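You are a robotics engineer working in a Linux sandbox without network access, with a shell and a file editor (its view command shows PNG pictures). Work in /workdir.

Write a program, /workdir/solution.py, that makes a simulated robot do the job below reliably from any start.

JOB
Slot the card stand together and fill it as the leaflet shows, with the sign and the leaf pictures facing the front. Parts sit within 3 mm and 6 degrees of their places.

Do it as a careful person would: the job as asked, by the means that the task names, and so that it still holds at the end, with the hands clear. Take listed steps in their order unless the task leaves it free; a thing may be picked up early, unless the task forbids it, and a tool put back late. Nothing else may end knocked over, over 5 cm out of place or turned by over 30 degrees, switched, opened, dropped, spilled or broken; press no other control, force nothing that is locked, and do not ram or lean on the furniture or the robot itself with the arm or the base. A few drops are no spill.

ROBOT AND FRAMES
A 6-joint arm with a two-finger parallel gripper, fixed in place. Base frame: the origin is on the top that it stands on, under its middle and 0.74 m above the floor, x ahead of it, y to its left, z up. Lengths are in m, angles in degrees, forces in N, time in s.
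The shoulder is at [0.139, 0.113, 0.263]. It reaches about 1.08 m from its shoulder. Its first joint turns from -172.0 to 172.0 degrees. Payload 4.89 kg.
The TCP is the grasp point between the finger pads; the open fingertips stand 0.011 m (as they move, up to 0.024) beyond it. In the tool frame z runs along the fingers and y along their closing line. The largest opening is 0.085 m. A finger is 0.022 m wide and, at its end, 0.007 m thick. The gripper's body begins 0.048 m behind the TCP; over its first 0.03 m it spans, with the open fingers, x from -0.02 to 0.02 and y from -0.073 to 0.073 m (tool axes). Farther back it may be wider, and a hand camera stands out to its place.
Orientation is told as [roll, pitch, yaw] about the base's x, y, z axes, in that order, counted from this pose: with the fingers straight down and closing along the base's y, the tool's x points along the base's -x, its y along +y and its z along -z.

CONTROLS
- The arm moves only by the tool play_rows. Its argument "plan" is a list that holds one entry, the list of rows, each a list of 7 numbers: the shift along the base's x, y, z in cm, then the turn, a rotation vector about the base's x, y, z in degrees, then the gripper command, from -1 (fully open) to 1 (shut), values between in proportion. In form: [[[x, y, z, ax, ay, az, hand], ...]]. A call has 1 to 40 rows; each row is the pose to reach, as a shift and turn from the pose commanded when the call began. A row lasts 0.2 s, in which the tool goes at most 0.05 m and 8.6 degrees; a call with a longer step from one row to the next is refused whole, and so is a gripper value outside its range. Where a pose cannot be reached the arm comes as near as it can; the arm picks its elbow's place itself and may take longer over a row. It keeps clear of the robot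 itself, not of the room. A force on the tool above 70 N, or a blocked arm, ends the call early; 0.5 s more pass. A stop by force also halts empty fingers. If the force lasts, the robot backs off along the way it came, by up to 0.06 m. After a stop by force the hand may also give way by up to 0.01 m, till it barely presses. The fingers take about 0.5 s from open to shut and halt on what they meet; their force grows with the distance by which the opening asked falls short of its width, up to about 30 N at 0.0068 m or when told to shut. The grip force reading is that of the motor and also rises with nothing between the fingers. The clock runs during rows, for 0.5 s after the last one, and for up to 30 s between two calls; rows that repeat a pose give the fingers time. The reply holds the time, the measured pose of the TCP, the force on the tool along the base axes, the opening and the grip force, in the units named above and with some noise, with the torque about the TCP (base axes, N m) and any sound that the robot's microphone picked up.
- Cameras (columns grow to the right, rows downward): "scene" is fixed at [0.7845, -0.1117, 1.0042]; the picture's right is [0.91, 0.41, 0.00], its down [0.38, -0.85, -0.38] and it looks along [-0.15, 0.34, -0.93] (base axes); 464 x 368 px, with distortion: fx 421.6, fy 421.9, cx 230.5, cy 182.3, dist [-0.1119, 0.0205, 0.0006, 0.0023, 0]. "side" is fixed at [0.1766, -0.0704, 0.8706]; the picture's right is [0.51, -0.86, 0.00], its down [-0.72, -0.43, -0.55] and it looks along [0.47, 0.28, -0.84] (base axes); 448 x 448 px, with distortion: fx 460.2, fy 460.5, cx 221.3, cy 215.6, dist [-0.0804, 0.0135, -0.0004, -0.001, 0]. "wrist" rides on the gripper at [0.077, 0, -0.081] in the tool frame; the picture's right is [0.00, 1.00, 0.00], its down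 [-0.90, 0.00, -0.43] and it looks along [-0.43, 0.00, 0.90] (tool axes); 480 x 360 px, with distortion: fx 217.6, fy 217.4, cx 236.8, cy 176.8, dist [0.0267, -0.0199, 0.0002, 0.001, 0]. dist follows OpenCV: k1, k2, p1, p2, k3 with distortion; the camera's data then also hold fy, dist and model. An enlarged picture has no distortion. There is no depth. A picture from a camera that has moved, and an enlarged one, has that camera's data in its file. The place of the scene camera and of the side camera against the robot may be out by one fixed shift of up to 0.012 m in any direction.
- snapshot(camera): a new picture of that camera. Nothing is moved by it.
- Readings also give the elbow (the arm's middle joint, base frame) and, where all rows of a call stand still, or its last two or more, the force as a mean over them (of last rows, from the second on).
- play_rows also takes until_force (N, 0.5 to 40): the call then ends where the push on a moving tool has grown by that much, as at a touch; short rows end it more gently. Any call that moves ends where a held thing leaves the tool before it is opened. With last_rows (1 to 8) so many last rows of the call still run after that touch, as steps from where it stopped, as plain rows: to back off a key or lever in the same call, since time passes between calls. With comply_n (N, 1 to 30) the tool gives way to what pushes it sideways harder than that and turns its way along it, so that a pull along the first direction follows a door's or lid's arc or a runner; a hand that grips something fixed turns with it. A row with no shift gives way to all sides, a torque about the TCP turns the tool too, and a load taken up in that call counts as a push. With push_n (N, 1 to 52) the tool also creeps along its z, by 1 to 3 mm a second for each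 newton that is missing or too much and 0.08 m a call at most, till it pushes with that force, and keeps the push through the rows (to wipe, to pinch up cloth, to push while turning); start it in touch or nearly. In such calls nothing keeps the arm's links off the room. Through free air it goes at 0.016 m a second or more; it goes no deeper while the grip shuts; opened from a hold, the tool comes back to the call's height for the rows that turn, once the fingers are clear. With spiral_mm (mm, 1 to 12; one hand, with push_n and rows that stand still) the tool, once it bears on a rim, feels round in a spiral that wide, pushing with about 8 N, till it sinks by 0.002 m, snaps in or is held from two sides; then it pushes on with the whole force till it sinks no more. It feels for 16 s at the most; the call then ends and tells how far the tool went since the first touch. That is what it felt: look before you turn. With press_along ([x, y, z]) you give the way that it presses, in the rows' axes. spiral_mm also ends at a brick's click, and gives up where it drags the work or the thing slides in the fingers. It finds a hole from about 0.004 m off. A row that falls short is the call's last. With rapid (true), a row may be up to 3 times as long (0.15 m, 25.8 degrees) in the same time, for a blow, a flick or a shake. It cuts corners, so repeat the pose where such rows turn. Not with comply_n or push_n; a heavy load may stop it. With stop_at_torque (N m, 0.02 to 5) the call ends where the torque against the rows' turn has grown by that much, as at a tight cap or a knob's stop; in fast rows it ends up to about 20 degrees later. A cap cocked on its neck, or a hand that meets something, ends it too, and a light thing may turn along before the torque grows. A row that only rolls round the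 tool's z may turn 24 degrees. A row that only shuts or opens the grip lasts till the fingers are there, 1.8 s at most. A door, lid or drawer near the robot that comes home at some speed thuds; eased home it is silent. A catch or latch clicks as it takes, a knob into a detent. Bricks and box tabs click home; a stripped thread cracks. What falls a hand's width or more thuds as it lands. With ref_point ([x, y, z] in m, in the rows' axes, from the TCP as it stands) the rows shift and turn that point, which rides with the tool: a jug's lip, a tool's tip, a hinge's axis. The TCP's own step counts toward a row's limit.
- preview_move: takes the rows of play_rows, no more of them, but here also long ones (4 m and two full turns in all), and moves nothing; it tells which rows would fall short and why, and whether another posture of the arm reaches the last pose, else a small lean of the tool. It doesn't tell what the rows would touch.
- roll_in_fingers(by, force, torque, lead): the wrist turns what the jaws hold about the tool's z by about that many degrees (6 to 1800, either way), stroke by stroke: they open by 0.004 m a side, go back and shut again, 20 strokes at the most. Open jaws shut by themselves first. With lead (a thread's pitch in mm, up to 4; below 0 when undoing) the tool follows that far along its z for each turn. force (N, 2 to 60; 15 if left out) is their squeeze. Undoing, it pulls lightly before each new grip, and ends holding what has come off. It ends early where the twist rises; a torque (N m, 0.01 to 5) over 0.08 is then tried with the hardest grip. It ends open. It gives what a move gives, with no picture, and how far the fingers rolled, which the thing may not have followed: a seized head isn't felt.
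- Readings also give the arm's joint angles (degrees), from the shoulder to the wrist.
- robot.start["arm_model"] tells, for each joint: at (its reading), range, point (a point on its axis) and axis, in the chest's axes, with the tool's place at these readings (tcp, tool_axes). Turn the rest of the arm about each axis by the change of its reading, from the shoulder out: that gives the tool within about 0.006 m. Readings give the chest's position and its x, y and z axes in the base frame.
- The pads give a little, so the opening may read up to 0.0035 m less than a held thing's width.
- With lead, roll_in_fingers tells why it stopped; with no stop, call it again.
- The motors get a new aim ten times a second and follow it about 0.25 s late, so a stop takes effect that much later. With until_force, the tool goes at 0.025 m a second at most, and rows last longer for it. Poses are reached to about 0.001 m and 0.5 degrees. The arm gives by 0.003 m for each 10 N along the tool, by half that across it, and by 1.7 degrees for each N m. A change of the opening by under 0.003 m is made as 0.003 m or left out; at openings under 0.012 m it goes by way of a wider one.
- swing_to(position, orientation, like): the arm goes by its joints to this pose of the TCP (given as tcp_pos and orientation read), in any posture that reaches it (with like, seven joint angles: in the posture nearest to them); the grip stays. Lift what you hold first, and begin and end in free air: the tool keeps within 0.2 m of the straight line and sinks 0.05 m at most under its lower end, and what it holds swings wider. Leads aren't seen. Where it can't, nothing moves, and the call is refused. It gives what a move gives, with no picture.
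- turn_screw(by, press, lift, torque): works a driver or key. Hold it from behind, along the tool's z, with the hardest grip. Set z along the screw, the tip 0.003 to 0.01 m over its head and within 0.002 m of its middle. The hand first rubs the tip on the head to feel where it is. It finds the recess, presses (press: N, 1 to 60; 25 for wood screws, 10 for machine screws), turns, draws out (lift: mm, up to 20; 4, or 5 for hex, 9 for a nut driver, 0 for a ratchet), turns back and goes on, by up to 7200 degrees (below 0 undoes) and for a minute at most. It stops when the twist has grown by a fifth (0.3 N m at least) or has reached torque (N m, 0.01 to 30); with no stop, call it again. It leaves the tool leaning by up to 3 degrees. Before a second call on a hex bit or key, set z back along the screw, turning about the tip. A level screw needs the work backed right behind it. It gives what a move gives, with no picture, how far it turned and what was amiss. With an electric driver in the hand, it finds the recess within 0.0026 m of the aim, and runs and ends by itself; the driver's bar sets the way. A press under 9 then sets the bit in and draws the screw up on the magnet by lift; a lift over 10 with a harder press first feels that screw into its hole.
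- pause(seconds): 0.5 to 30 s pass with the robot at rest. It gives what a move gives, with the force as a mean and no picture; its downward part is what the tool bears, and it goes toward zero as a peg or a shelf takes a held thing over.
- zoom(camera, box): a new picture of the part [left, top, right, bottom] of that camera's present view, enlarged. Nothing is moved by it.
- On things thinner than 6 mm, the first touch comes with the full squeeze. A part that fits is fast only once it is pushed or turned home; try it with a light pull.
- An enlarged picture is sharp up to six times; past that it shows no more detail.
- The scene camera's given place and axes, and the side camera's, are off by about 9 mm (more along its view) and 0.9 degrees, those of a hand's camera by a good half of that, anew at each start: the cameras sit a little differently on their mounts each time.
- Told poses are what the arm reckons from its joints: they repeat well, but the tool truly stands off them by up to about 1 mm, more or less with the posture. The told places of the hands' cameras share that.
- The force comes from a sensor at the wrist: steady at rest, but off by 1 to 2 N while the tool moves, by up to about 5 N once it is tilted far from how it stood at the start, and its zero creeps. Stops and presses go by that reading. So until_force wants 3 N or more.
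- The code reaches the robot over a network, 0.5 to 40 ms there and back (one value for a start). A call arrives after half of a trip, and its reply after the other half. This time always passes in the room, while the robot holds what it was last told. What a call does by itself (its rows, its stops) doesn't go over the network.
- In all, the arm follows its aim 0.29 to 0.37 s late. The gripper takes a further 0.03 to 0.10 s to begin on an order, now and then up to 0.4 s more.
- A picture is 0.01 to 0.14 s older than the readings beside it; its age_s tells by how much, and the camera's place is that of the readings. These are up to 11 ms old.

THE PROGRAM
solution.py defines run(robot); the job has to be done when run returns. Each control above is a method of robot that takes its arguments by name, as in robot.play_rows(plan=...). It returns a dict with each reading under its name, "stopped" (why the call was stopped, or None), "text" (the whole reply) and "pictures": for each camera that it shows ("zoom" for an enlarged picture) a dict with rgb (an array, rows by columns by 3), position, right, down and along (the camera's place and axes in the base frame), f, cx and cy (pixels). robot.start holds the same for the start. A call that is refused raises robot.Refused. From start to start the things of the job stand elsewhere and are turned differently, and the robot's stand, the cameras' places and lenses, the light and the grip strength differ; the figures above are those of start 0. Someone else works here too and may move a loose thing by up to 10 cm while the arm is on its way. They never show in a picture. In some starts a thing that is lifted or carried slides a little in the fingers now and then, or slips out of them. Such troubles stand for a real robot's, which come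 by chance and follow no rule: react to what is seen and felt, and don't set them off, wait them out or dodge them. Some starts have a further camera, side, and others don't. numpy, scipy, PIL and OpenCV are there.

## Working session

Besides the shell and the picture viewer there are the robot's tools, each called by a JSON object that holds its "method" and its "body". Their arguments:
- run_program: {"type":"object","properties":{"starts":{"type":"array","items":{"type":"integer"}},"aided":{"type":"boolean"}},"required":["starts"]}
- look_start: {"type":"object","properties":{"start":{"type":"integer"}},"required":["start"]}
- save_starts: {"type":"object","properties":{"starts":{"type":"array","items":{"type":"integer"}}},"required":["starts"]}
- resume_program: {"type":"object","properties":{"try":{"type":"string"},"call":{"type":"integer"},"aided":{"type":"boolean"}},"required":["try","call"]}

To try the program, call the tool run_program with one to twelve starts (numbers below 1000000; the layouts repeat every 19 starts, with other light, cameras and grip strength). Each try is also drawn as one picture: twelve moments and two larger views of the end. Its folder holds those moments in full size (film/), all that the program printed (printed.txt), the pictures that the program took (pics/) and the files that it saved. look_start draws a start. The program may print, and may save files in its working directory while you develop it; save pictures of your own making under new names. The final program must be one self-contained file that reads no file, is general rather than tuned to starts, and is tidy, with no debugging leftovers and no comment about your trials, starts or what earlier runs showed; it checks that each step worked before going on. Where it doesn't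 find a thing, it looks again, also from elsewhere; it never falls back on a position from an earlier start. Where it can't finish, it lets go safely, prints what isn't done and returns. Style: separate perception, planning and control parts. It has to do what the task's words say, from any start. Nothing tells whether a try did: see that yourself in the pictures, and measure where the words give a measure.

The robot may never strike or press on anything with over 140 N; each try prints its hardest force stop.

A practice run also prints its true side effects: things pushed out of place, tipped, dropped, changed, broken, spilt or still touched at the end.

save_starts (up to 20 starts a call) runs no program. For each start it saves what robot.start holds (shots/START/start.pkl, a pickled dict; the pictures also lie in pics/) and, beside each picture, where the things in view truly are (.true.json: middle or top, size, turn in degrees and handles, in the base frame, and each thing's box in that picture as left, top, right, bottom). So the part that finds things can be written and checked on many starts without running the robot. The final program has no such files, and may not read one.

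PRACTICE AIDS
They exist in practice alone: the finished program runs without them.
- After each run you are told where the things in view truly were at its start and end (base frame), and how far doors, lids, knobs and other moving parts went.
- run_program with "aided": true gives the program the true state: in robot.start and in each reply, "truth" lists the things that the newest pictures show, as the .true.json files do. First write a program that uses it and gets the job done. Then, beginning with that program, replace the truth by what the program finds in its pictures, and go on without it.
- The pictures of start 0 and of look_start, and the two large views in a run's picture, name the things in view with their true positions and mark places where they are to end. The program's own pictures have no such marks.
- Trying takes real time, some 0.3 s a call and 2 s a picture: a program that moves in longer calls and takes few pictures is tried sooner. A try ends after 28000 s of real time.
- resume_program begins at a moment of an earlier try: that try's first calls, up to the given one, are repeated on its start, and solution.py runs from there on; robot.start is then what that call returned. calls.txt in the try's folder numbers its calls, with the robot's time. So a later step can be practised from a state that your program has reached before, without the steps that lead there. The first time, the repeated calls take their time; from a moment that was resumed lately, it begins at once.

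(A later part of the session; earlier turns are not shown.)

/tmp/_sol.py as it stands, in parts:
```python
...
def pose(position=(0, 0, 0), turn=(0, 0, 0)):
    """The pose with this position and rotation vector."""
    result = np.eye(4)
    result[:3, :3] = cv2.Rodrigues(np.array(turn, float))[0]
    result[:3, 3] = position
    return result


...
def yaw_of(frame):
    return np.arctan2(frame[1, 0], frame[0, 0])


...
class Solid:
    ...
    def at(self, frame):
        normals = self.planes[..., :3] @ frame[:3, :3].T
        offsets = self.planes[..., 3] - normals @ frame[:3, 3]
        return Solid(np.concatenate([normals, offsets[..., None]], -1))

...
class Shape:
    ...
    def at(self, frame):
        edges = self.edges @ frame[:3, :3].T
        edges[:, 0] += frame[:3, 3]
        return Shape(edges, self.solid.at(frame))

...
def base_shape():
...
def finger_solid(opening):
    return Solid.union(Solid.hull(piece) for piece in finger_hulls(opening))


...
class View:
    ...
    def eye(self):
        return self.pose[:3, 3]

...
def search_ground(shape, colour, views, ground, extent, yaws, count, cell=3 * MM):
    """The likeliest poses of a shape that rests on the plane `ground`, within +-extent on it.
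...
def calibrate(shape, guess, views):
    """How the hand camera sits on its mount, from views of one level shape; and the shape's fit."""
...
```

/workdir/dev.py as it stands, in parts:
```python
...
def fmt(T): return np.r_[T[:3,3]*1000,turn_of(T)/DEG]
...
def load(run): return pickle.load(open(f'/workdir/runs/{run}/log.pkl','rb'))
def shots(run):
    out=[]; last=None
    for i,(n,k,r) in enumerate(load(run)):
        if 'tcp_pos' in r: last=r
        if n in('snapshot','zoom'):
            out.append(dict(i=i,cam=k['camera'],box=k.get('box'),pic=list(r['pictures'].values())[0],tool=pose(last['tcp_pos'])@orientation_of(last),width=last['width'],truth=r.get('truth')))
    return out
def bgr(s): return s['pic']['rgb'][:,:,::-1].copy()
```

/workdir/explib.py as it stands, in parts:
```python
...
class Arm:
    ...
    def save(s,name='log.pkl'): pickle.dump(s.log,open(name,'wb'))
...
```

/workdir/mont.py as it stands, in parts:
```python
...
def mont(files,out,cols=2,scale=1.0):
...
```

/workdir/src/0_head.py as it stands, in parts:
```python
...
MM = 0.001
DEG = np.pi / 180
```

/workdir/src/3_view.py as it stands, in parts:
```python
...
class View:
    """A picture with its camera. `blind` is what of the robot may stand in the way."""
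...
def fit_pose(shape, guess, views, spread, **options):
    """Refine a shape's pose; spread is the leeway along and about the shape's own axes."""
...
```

```bash
cd /workdir && cat src/5_plan.py src/6_control.py rec.py dev.py t4.py; tail -60 solution.py
```

```text
# ======================================================================================
# Planning
# ======================================================================================

class Kinematics:
    """The arm's joints, as told by the robot's own model of them."""
    TURNING = [0, 1, 3, 4, 5, 6]
    LEAST_ELBOW = 14 * DEG

    def __init__(self, start):
        model = start["arm_model"]
        chest = pose(start["chest position"])
        chest[:3, :3] = np.array(start["chest axes"]).T
        self.zero = DEG * np.array(model["at"])[self.TURNING]
        self.limits = DEG * np.array(model["range"])[self.TURNING] + [3 * DEG, -3 * DEG]
        self.limits[2, 0] = self.LEAST_ELBOW
        self.points = apply(chest, model["point"])[self.TURNING]
        self.axes = unit(np.array(model["axis"])[self.TURNING] @ chest[:3, :3].T)
        self.tool = pose(start["tcp_pos"]) @ orientation_of(start)

    def forward(self, joints):
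        """The tool's pose, and a point on each joint's axis with that axis."""
        frame, points, axes = np.eye(4), [], []
        for point, axis, angle in zip(self.points, self.axes, joints - self.zero):
            points.append(apply(frame, point))
            axes.append(frame[:3, :3] @ axis)
            frame = frame @ pose(point, axis * angle) @ pose(-point)
        return frame @ self.tool, np.array(points), np.array(axes)

    def solve(self, goal, seed=None):
        """The joints that reach a tool pose in the arm's working posture, or None."""
        joints = np.array(self.zero if seed is None else seed)
        for _ in range(40):
            tool, points, axes = self.forward(joints)
            error = np.r_[goal[:3, 3] - tool[:3, 3], 0.3 * turn_of(goal @ inverse(tool))]
            if np.linalg.norm(error) < 0.3 * MM:
                return joints
            slopes = np.hstack([np.cross(axes, tool[:3, 3] - points), 0.3 * axes]).T
            change = np.linalg.solve(slopes.T @ slopes + 1e-5 * np.eye(6), slopes.T @ error)
            joints = np.clip(joints + change / max(1, abs(change).max() / 0.4), *self.limits.T)
        return None

    def body(self, joints):
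        """Centres and radii of balls that cover the forearm, the wrist and the hand's body."""
        tool, points, axes = self.forward(joints)
        elbow, wrist, bend, roll = points[2:]
        down = unit(roll - bend)
        links = [(elbow, wrist, 0.042),
                 (wrist - 0.02 * unit(bend - wrist), bend, 0.043),
                 (bend - 0.02 * down, roll, 0.043),
                 (roll, apply(tool, [0, 0, -0.11]), 0.043),
                 (apply(tool, [0, 0, -0.11]), apply(tool, [0, 0, -0.085]), 0.038),
                 (apply(tool, [0.04, 0, -0.11]), apply(tool, [0.083, 0, -0.093]), 0.024)]
        centres, radii = [], []
        for start, end, radius in links:
            count = 2 + int(np.linalg.norm(end - start) / 0.025)
            centres.append(np.linspace(start, end, count))
            radii.append(np.full(count, radius))
        return np.concatenate(centres), np.concatenate(radii)


def orientation_of(reading):
    turn = Rotation.from_euler("xyz", reading["orientation"], degrees=True).as_rotvec()
    return pose(turn=turn) @ FINGERS_DOWN


def hand_pose(position, yaw, lean=0.0):
    """The tool with its camera toward `yaw + 180 degrees`, its fingers leaning toward `yaw`."""
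    return pose(position, [0, 0, yaw]) @ pose(turn=[0, -lean, 0]) @ FINGERS_DOWN


def viewpoint(target, distance, yaw, lean=0.0, above_axis=0.0):
    """The tool pose whose camera sees the target from that distance, by an angle above its axis."""
    tool = hand_pose([0, 0, 0], yaw, lean)
    slant = CAMERA_SLANT - above_axis
    sight = CAMERA_PLACE + distance * np.array([-np.sin(slant), 0, np.cos(slant)])
    return shifted(tool, target - apply(tool, sight))


def path_poses(start, waypoints, step, turn_step):
    """Poses along straight lines through the waypoints, no farther apart than the steps."""
    poses = []
    for goal in waypoints:
        distance, angle = gap(start, goal)
        count = int(np.ceil(max(distance / step, angle / turn_step, 1e-6)))
        poses += [blend(start, goal, k / count) for k in range(1, count + 1)]
        start = goal
    return poses


# ======================================================================================
# Control
# ======================================================================================

class Arm:
    """Moves the tool by poses in the base frame and keeps the newest reading."""
    MOST_ROWS = 40

    def __init__(self, robot):
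        self.robot = robot
        self.reading = robot.start
        self.opening = self.width

    @property
    def tool(self):
        return pose(self.reading["tcp_pos"]) @ orientation_of(self.reading)

    @property
    def joints(self):
        return DEG * np.array(self.reading["joint angles"])[Kinematics.TURNING]

    @property
    def width(self):
        return self.reading["width"]

    def play(self, poses, **options):
        """Play the poses as rows. Returns whether they ran to their end."""
        command = float(np.clip(1 - 2 * self.opening / FULL_OPENING, -1, 1))
        start = self.tool
        for first in range(0, len(poses), self.MOST_ROWS):
            chunk = poses[first:first + self.MOST_ROWS]
            rows = [[*(100 * (goal[:3, 3] - start[:3, 3])).tolist(),
                     *(turn_of(goal @ inverse(start)) / DEG).tolist(), command] for goal in chunk]
            self.reading = self.robot.play_rows(plan=[rows], **options)
            if self.reading["stopped"]:
                return False
            start = chunk[-1]
        return True

    def move(self, *waypoints, step=35 * MM, **options):
        poses = path_poses(self.tool, waypoints, step, 7 * DEG)
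        return self.play(poses + poses[-1:], **options)

    def set_opening(self, opening):
        self.opening = opening
        self.play([self.tool] * 3)


# ---- development recorder ----
import pickle as _pk, time as _tm
class _Rec:
    def __init__(s, robot):
        s._r=robot; s.start=robot.start; s.Refused=robot.Refused; s.log=[('start',{},robot.start)]
    def __getattr__(s,n):
        def call(**k):
            r=getattr(s._r,n)(**k); s.log.append((n,k,r)); return r
        return call
_run=run
def run(robot):
    r=_Rec(robot); t=_tm.process_time()
    try: _run(r)
    finally:
        _pk.dump(r.log,open('log.pkl','wb')); print('cpu',round(_tm.process_time()-t))
import glob,pickle,cv2,numpy as np,os
np.set_printoptions(precision=2,suppress=True,linewidth=170)
_src=''.join(open(f).read() for f in sorted(glob.glob('/workdir/src/[0-9]*.py')))
open('/tmp/_sol.py','w').write(_src)
exec(compile(_src,'/tmp/_sol.py','exec'))
from mont import mont
def overlay(view,placed,others=Solid(),scale=2,img=None,col=(0,255,0)):
    im=cv2.resize(view.rgb[:,:,::-1],None,fx=scale,fy=scale,interpolation=cv2.INTER_CUBIC) if img is None else img
    s=view.visible(placed,others)
    if s.any():
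        px,n=view.across(placed.points[s],placed.tangents[s]); o=view.find_edges(px,n,2.5)
        for p,k in zip(px,o):
            cv2.circle(im,tuple(int(v) for v in ((p+.5)*scale-.5)*16),20,col if abs(k)<1.2 else (0,0,255),-1,cv2.LINE_AA,4)
    return im
def fmt(T): return np.r_[T[:3,3]*1000,turn_of(T)/DEG]
def tool_of(l):
    T=np.eye(4); T[:3,:3]=l['R']; T[:3,3]=l['p']; return T
def load(run): return pickle.load(open(f'/workdir/runs/{run}/log.pkl','rb'))
def shots(run):
    out=[]; last=None
    for i,(n,k,r) in enumerate(load(run)):
        if 'tcp_pos' in r: last=r
        if n in('snapshot','zoom'):
            out.append(dict(i=i,cam=k['camera'],box=k.get('box'),pic=list(r['pictures'].values())[0],tool=pose(last['tcp_pos'])@orientation_of(last),width=last['width'],truth=r.get('truth')))
    return out
def bgr(s): return s['pic']['rgb'][:,:,::-1].copy()
from dev import *
import json,time
B=base_shape()
FLAT=[10*MM,10*MM,10*MM,.01,.01,.08]
for k in range(19):
    s=pickle.load(open(f'shots/{k}/start.pkl','rb')); t=time.time()
    v=View(s['pictures']['scene'])
    tr=[t for t in json.load(open(f'shots/{k}/pics/000_scene.true.json'))['things'] if t['name']=='stand base'][0]
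    c=search_ground(B,'wood',[v],pose([.55,0,.009]),(.55,.9),np.arange(0,360,4)*DEG,6,cell=4*MM)
    F=sorted([fit_pose(B,g,[v],FLAT,reaches=(4,2.5)) for g in c],key=lambda f:-f.support*min(f.count,150))
    print(k,round(time.time()-t,1),fmt(F[0].pose)-[tr['centre'][0]*1000,tr['centre'][1]*1000,9,0,0,tr['yaw']],[(round(float(f.support),2),f.count) for f in F[:4]])
    def joints(self):
        return DEG * np.array(self.reading["joint angles"])[Kinematics.TURNING]

    @property
    def width(self):
        return self.reading["width"]

    def play(self, poses, **options):
        """Play the poses as rows. Returns whether they ran to their end."""
        command = float(np.clip(1 - 2 * self.opening / FULL_OPENING, -1, 1))
        start = self.tool
        for first in range(0, len(poses), self.MOST_ROWS):
            chunk = poses[first:first + self.MOST_ROWS]
            rows = [[*(100 * (goal[:3, 3] - start[:3, 3])).tolist(),
                     *(turn_of(goal @ inverse(start)) / DEG).tolist(), command] for goal in chunk]
            self.reading = self.robot.play_rows(plan=[rows], **options)
            if self.reading["stopped"]:
                return False
            start = chunk[-1]
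        return True

    def move(self, *waypoints, step=35 * MM, **options):
        poses = path_poses(self.tool, waypoints, step, 7 * DEG)
        return self.play(poses + poses[-1:], **options)

    def set_opening(self, opening):
        self.opening = opening
        self.play([self.tool] * 3)

def run(robot):
    arm=Arm(robot); kin=Kinematics(robot.start)
    t=[t for t in robot.start['truth'] if t['name']=='stand base'][0]
    B=pose([*t['centre'][:2],.009],[0,0,t['yaw']*DEG]); yaw=yaw_of(B)
    top=apply(B,[0,0,.03])
    def go(T):
        if kin.solve(T) is None: print('unreachable',T[:3,3]); return False
        ok=arm.move(T); print(ok,np.round(T[:3,3],3),np.round((kin.forward(arm.joints)[0]-arm.tool)[:3,3]*1000,1),arm.reading['joint angles']); return True
    arm.opening=FULL_OPENING
    for d,y,l in[(.27,0,0),(.27,0,25),(.27,90,25),(.24,90,-10)]:
        if go(viewpoint(top,d,yaw+y*DEG,l*DEG,8*DEG)):
            robot.snapshot(camera='wrist'); robot.zoom(camera='wrist',box=[160,85,320,205])
    for x,d,y,l in[(.24,.36,75,15),(.24,.36,10,15),(-.24,.36,10,0),(-.24,.36,90,15)]:
        if go(viewpoint(apply(B,[x,-.02,.04]),d,yaw+y*DEG,l*DEG,10*DEG)):
            robot.snapshot(camera='wrist'); robot.zoom(camera='wrist',box=[100,25,380,235])

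# ---- development recorder ----
import pickle as _pk, time as _tm
class _Rec:
    def __init__(s, robot):
        s._r=robot; s.start=robot.start; s.Refused=robot.Refused; s.log=[('start',{},robot.start)]
    def __getattr__(s,n):
        def call(**k):
            r=getattr(s._r,n)(**k); s.log.append((n,k,r)); return r
        return call
_run=run
def run(robot):
    r=_Rec(robot); t=_tm.process_time()
    try: _run(r)
    finally:
        _pk.dump(r.log,open('log.pkl','wb')); print('cpu',round(_tm.process_time()-t))
```

View /workdir/start0/pics/000_scene.png

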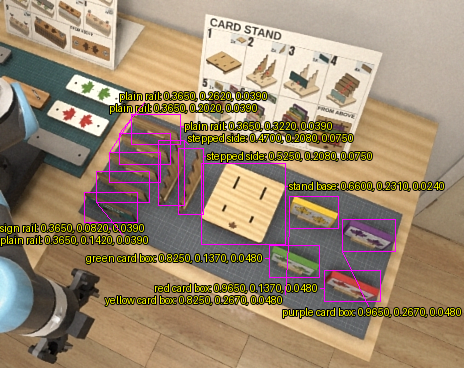

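```bash
cd /workdir && cat mont.py && ls runs runs/007_start5 && python -c "
from dev import *
S=shots('007_start5')
print(len(S))
import json
print(json.dumps(S[0]['truth'])[:2500])
ims=[bgr(s) for s in S]
mont(ims,'/tmp/m.png',4) if 0 else None
import inspect; print(inspect.getsource(mont))
"
```

```text
import sys,cv2,numpy as np
def mont(files,out,cols=2,scale=1.0):
    ims=[cv2.imread(f) if isinstance(f,str) else f for f in files]
    ims=[cv2.resize(i,None,fx=scale,fy=scale,interpolation=cv2.INTER_CUBIC if scale>1 else cv2.INTER_AREA) for i in ims]
    h=max(i.shape[0] for i in ims); w=max(i.shape[1] for i in ims)
    rows=(len(ims)+cols-1)//cols
    M=np.zeros((rows*h,cols*w,3),np.uint8)
    for k,i in enumerate(ims):
        M[k//cols*h:k//cols*h+i.shape[0],k%cols*w:k%cols*w+i.shape[1]]=i
    cv2.imwrite(out,M)
if __name__=='__main__':
    mont(sys.argv[4:],sys.argv[1],int(sys.argv[2]),float(sys.argv[3]))
runs:
002_start0
003_start0
004_start0
005_start0
006_start0
007_start1
007_start11
007_start14
007_start2
007_start3
007_start5

runs/007_start5:
calls.txt
film
film.png
log.pkl
pics
printed.txt
solution.py
16
[{"name": "stand base", "centre": [0.63, -0.322, 0.024], "size": [0.16, 0.163, 0.03], "yaw": -45.0, "tilt": 0, "foot_top_z": [0.009, 0.039]}, {"name": "stepped side", "centre": [0.518, -0.243, 0.075], "size": [0.006, 0.13, 0.132], "yaw": -45.0, "tilt": 0, "foot_top_z": [0.009, 0.141]}, {"name": "stepped side", "centre": [0.479, -0.204, 0.075], "size": [0.006, 0.13, 0.132], "yaw": -45.0, "tilt": 0, "foot_top_z": [0.009, 0.141]}, {"name": "sign rail", "centre": [0.316, -0.22, 0.039], "size": [0.136, 0.006, 0.06], "yaw": -45.0, "tilt": 0, "foot_top_z": [0.009, 0.069]}, {"name": "plain rail", "centre": [0.358, -0.177, 0.039], "size": [0.136, 0.006, 0.06], "yaw":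 -45.0, "tilt": 0, "foot_top_z": [0.009, 0.069]}, {"name": "plain rail", "centre": [0.4, -0.135, 0.039], "size": [0.136, 0.006, 0.06], "yaw": -45.0, "tilt": 0, "foot_top_z": [0.009, 0.069]}, {"name": "plain rail", "centre": [0.443, -0.092, 0.039], "size": [0.136, 0.006, 0.06], "yaw": -45.0, "tilt": 0, "foot_top_z": [0.009, 0.069]}, {"name": "plain rail", "centre": [0.485, -0.049, 0.039], "size": [0.136, 0.006, 0.06], "yaw": -45.0, "tilt": 0, "foot_top_z": [0.009, 0.069]}, {"name": "red card box", "centre": [0.78, -0.603, 0.048], "size": [0.108, 0.015, 0.078], "yaw": -45.0, "tilt": 0, "foot_top_z": [0.009, 0.087]}, {"name": "yellow card box", "centre": [0.773, -0.412, 0.048], "size": [0.108, 0.015, 0.078], "yaw": -45.0, "tilt": 0, "foot_top_z": [0.009, 0.087]}, {"name": "green card box", "centre": [0.681, -0.505, 0.048], "size": [0.108, 0.015, 0.078], "yaw": -45.0, "tilt": 0, "foot_top_z": [0.009, 0.087]}, {"name": "purple card box", "centre": [0.872, -0.511, 0.048], "size": [0.108, 0.015, 0.078], "yaw": -45.0, "tilt": 0, "foot_top_z": [0.009, 0.087]}, {"name": "grey project board", "centre": [0.613, -0.339, 0.014], "size": [0.76, 0.33, 0.027], "yaw": -45.0, "tilt": 0, "foot_top_z": [0.0, 0.027]}, {"name": "card stand leaflet", "centre": [0.76, -0.035, 0.133], "size": [0.42, 0.193, 0.265], "yaw": -37.0, "tilt": 0, "foot_top_z": [0.0, 0.265]}]
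def mont(files,out,cols=2,scale=1.0):
    ims=[cv2.imread(f) if isinstance(f,str) else f for f in files]
    ims=[cv2.resize(i,None,fx=scale,fy=scale,interpolation=cv2.INTER_CUBIC if scale>1 else cv2.INTER_AREA) for i in ims]
    h=max(i.shape[0] for i in ims); w=max(i.shape[1] for i in ims)
    rows=(len(ims)+cols-1)//cols
    M=np.zeros((rows*h,cols*w,3),np.uint8)
    for k,i in enumerate(ims):
        M[k//cols*h:k//cols*h+i.shape[0],k%cols*w:k%cols*w+i.shape[1]]=i
    cv2.imwrite(out,M)
```

```bash
cd /workdir && python -c "
from dev import *
S=shots('007_start5')
mont([bgr(s) for s in S],'/tmp/m.png',4,0.85)
"
```

```text
(no output)
```

View /tmp/m.png

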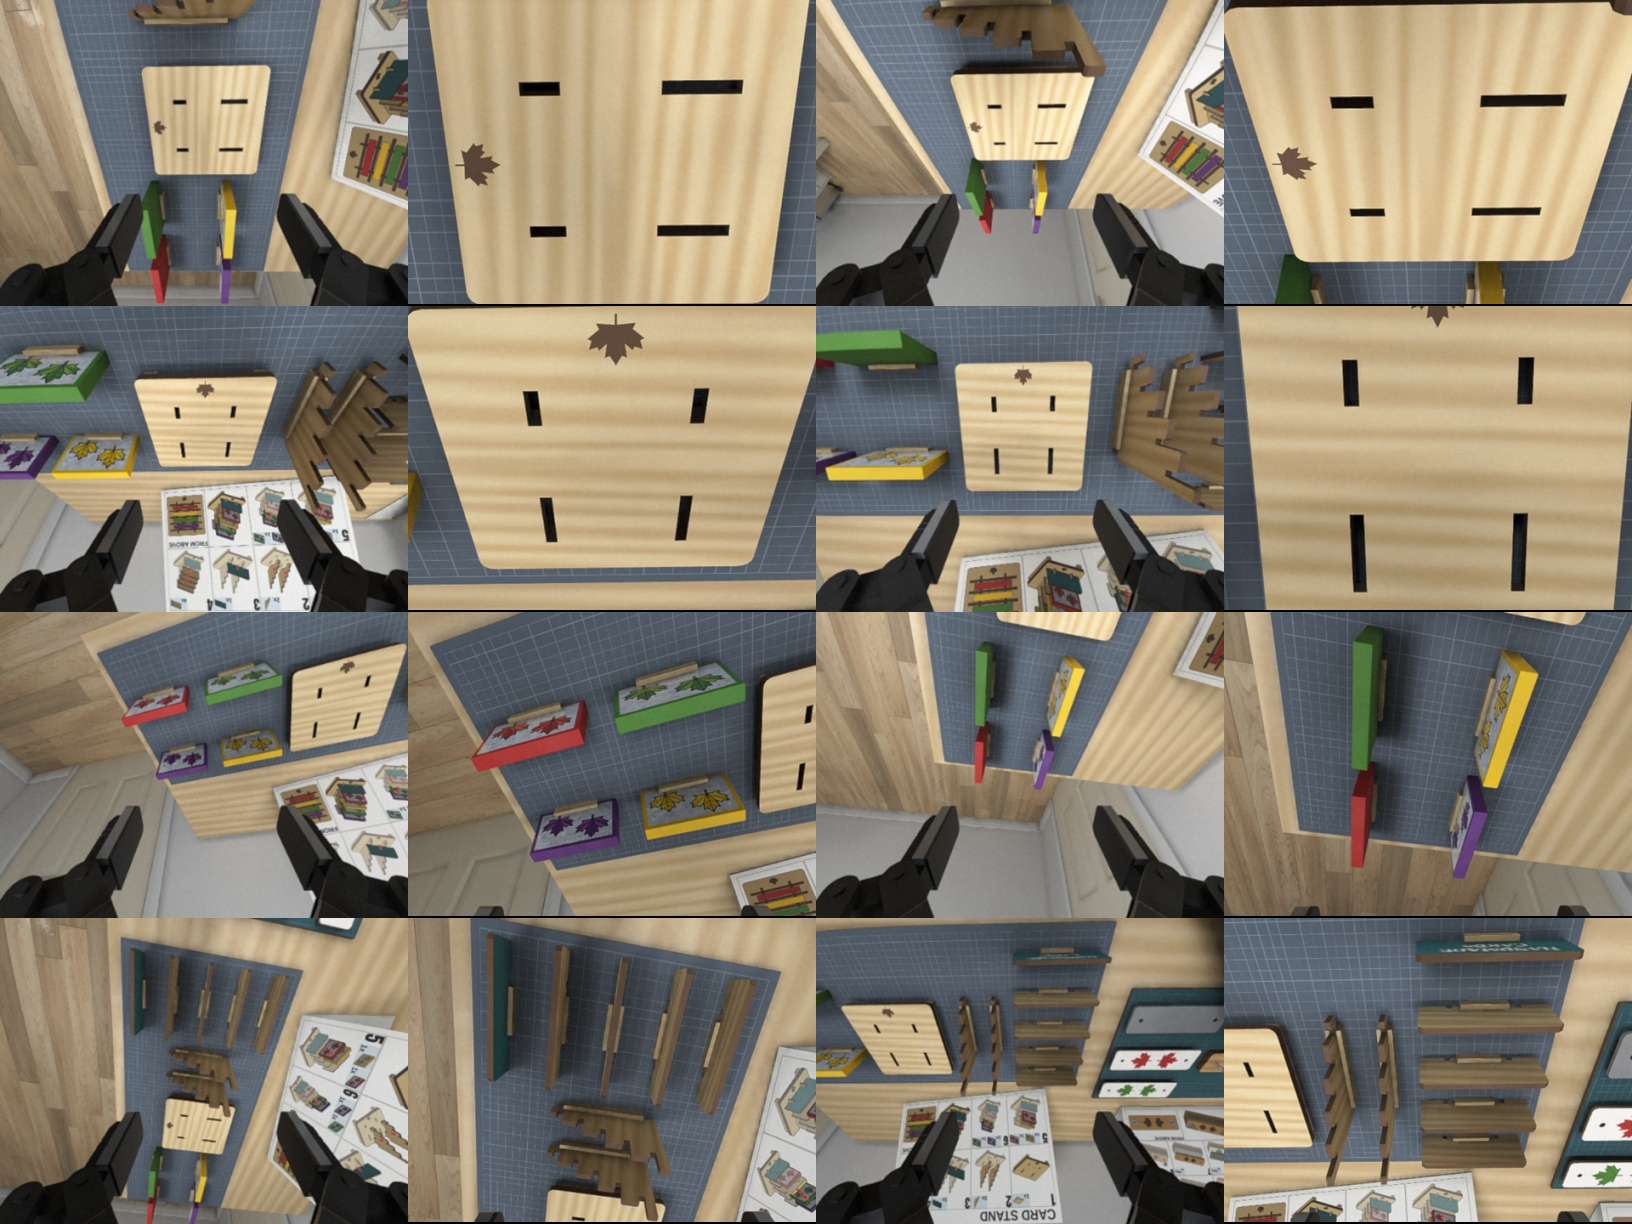

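```bash
cd /workdir && cat > t5.py <<'EOF'
from dev import *
import time
B=base_shape()
FLAT=[10*MM,10*MM,10*MM,.01,.01,.08]
for k in (1,2,3,5,11,14):
    S=shots(f'007_start{k}'); t=time.time()
    tr=[t for t in S[0]['truth'] if t['name']=='stand base'][0]
    def V(s,m=np.eye(4)): return View(s['pic'],m,finger_solid(s['width']).at(s['tool']))
    v=V(S[0])
    c=search_ground(B,'wood',[v],pose([tr['centre'][0]+.02,tr['centre'][1]-.02,.009]),(.1,.1),np.arange(0,360,3)*DEG,8,cell=3*MM)
    F=sorted([fit_pose(B,g,[v],[10*MM,10*MM,10*MM,.02,.02,.08],reaches=(4,2.5)) for g in c],key=lambda f:-f.support*min(f.count,250))
    T=[tr['centre'][0]*1000,tr['centre'][1]*1000,9,0,0,tr['yaw']]
    print(k,round(time.time()-t,1),fmt(F[0].pose)-T,[(round(float(f.support),2),f.count) for f in F[:5]])
    g=pose(F[0].pose[:3,3],[0,0,yaw_of(F[0].pose)])
    vs=[V(s) for s in S[:8:2]]
    m,f=calibrate(B,g,vs)
    print('  1x',fmt(m),fmt(f.pose)-T,round(f.support,2),f.count)
    vs=[V(s,m) for s in S[:8]]
    m,f=calibrate(B,f.pose,vs)
    print('  zm',fmt(m),fmt(f.pose)-T,round(f.support,2),f.count,round(time.time()-t,1))
    np.save(f'/tmp/mount{k}.npy',np.array([m,f.pose]))
L=load('007_start1')
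print({k:v for k,v in L[1][2].items() if k not in('truth','pictures')})
print({k:v for k,v in L[2][2].items() if k not in('truth','pictures')}, {k:v for k,v in L[2][2]['pictures']['wrist'].items() if k!='rgb'})
EOF
python t5.py
```

```text
1 0.8 [-0.07 -1.14 -4.51  0.32 -0.17 -0.44] [(1.0, 137), (0.79, 111), (0.67, 105), (0.66, 89), (0.65, 87)]
  1x [ 2.67  2.51 -4.1   0.08 -0.24 -0.07] [-0.1  -0.01  0.2   0.    0.   -0.5 ] 1.0 636
  zm [ 1.39  2.78 -3.88  0.18  0.01 -0.29] [-0.06  0.01  0.23  0.    0.   -0.18] 0.99 1222 1.1
2 0.8 [ 5.18 -2.74 -1.41 -0.34 -0.31  0.67] [(1.0, 152), (0.78, 122), (0.66, 105), (0.65, 102), (0.65, 101)]
  1x [ 2.48 -1.96 -3.5   0.16  0.16  0.65] [0.84 1.12 0.85 0.   0.   0.1 ] 1.0 651
  zm [ 2.82 -2.24 -3.24  0.15 -0.02  0.89] [ 0.83  1.06  0.88  0.    0.   -0.18] 0.99 1229 1.0
3 0.6 [ 3.92 -2.29 -2.18 -0.53 -0.18 -0.66] [(1.0, 156), (0.76, 119), (0.68, 106), (0.63, 99), (0.68, 91)]
  1x [-0.34 -1.4  -3.61  0.06  0.54 -0.47] [ 0.74 -0.11  0.45  0.    0.   -0.05] 1.0 653
  zm [-0.46 -1.51 -3.34  0.09  0.5  -0.53] [ 0.75 -0.2   0.47  0.    0.   -0.01] 1.0 1234 0.8
5 0.6 [ 6.62  3.37  2.17  0.44 -0.21  0.83] [(1.0, 156), (0.77, 120), (0.67, 99), (0.64, 100), (0.58, 90)]
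  1x [-3.05 -4.84  0.84 -0.25 -0.73  0.3 ] [ 0.02  0.62 -0.24  0.    0.    0.28] 1.0 662
  zm [-2.98 -4.84  0.88 -0.24 -0.83  0.4 ] [-0.02  0.54  0.05  0.    0.    0.16] 1.0 1246 0.8
11 0.8 [-6.24 -4.32  5.68 -0.29  0.36  0.23] [(1.0, 156), (0.8, 125), (0.69, 109), (0.63, 99), (0.52, 78)]
  1x [ 4.77 -2.8   5.54 -0.17  0.46  0.46] [-0.59  0.61 -0.2   0.    0.   -0.08] 1.0 680
  zm [ 4.95 -3.15  5.55 -0.21  0.35  0.51] [-0.63  0.54 -0.14  0.    0.   -0.14] 1.0 1248 1.1
14 0.9 [-9.74 -7.04 10.06  0.02  0.13 -0.16] [(1.0, 169), (0.65, 108), (0.62, 102), (0.61, 91), (0.6, 81)]
  1x [ 2.14 13.45  7.65  2.69  0.19 -1.59] [-6.48 -5.39  5.24  0.    0.    1.34] 0.51 357
  zm [ 2.31 10.37 10.31  1.9   0.26 -0.99] [-4.34 -4.09  2.52  0.    0.    0.69] 0.53 674 1.2
{'stopped': None, 'text': "clock: 3.3\ntcp_pos: [0.7555, 0.2311, 0.2152]\norientation: [0.0, 0.1, 0.0]\nforce: [-0.9, 0.1, -0.1]\nmoment: [-0.03, -0.14, 0.0]\nwidth: 0.0853\nfinger_force: 0.1\njoint angles: [7.8, 37.1, 0.0, 74.5, 111.5, 90.0, 7.8]\nelbow: [0.3131, 0.0419, 0.6019]\njoints allow a turn about the tool's z of: [160.0, -180.0]\nchest position: [-0.0, -0.0002, 0.2631]\nchest axes: [[1.0, 0.0, 0.0], [0.0, 1.0, 0.0], [0.0, 0.0, 1.0]]", 'clock': 3.3, 'tcp_pos': [0.7555, 0.2311, 0.2152], 'orientation': [0.0, 0.1, 0.0], 'force': [-0.9, 0.1, -0.1], 'moment': [-0.03, -0.14, 0.0], 'width': 0.0853, 'finger_force': 0.1, 'joint angles': [7.8, 37.1, 0.0, 74.5, 111.5, 90.0, 7.8], 'elbow': [0.3131, 0.0419, 0.6019], "joints allow a turn about the tool's z of": [160.0, -180.0], 'chest position': [-0.0, -0.0002, 0.2631], 'chest axes': [[1.0, 0.0, 0.0], [0.0, 1.0, 0.0], [0.0, 0.0, 1.0]]}
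{'stopped': None, 'text': 'taken', 'taken': ''} {'position': array([0.68, 0.23, 0.3 ]), 'right': array([ 0.,  1., -0.]), 'down': array([ 0.9 , -0.  ,  0.43]), 'along': array([ 0.43, -0.  , -0.9 ]), 'f': 217.6, 'cx': 236.8, 'cy': 176.8, 'fy': 217.4, 'dist': array([ 0.03, -0.02,  0.  ,  0.  ,  0.  ]), 'model': 'radial', 'age_s': 0.033}
```

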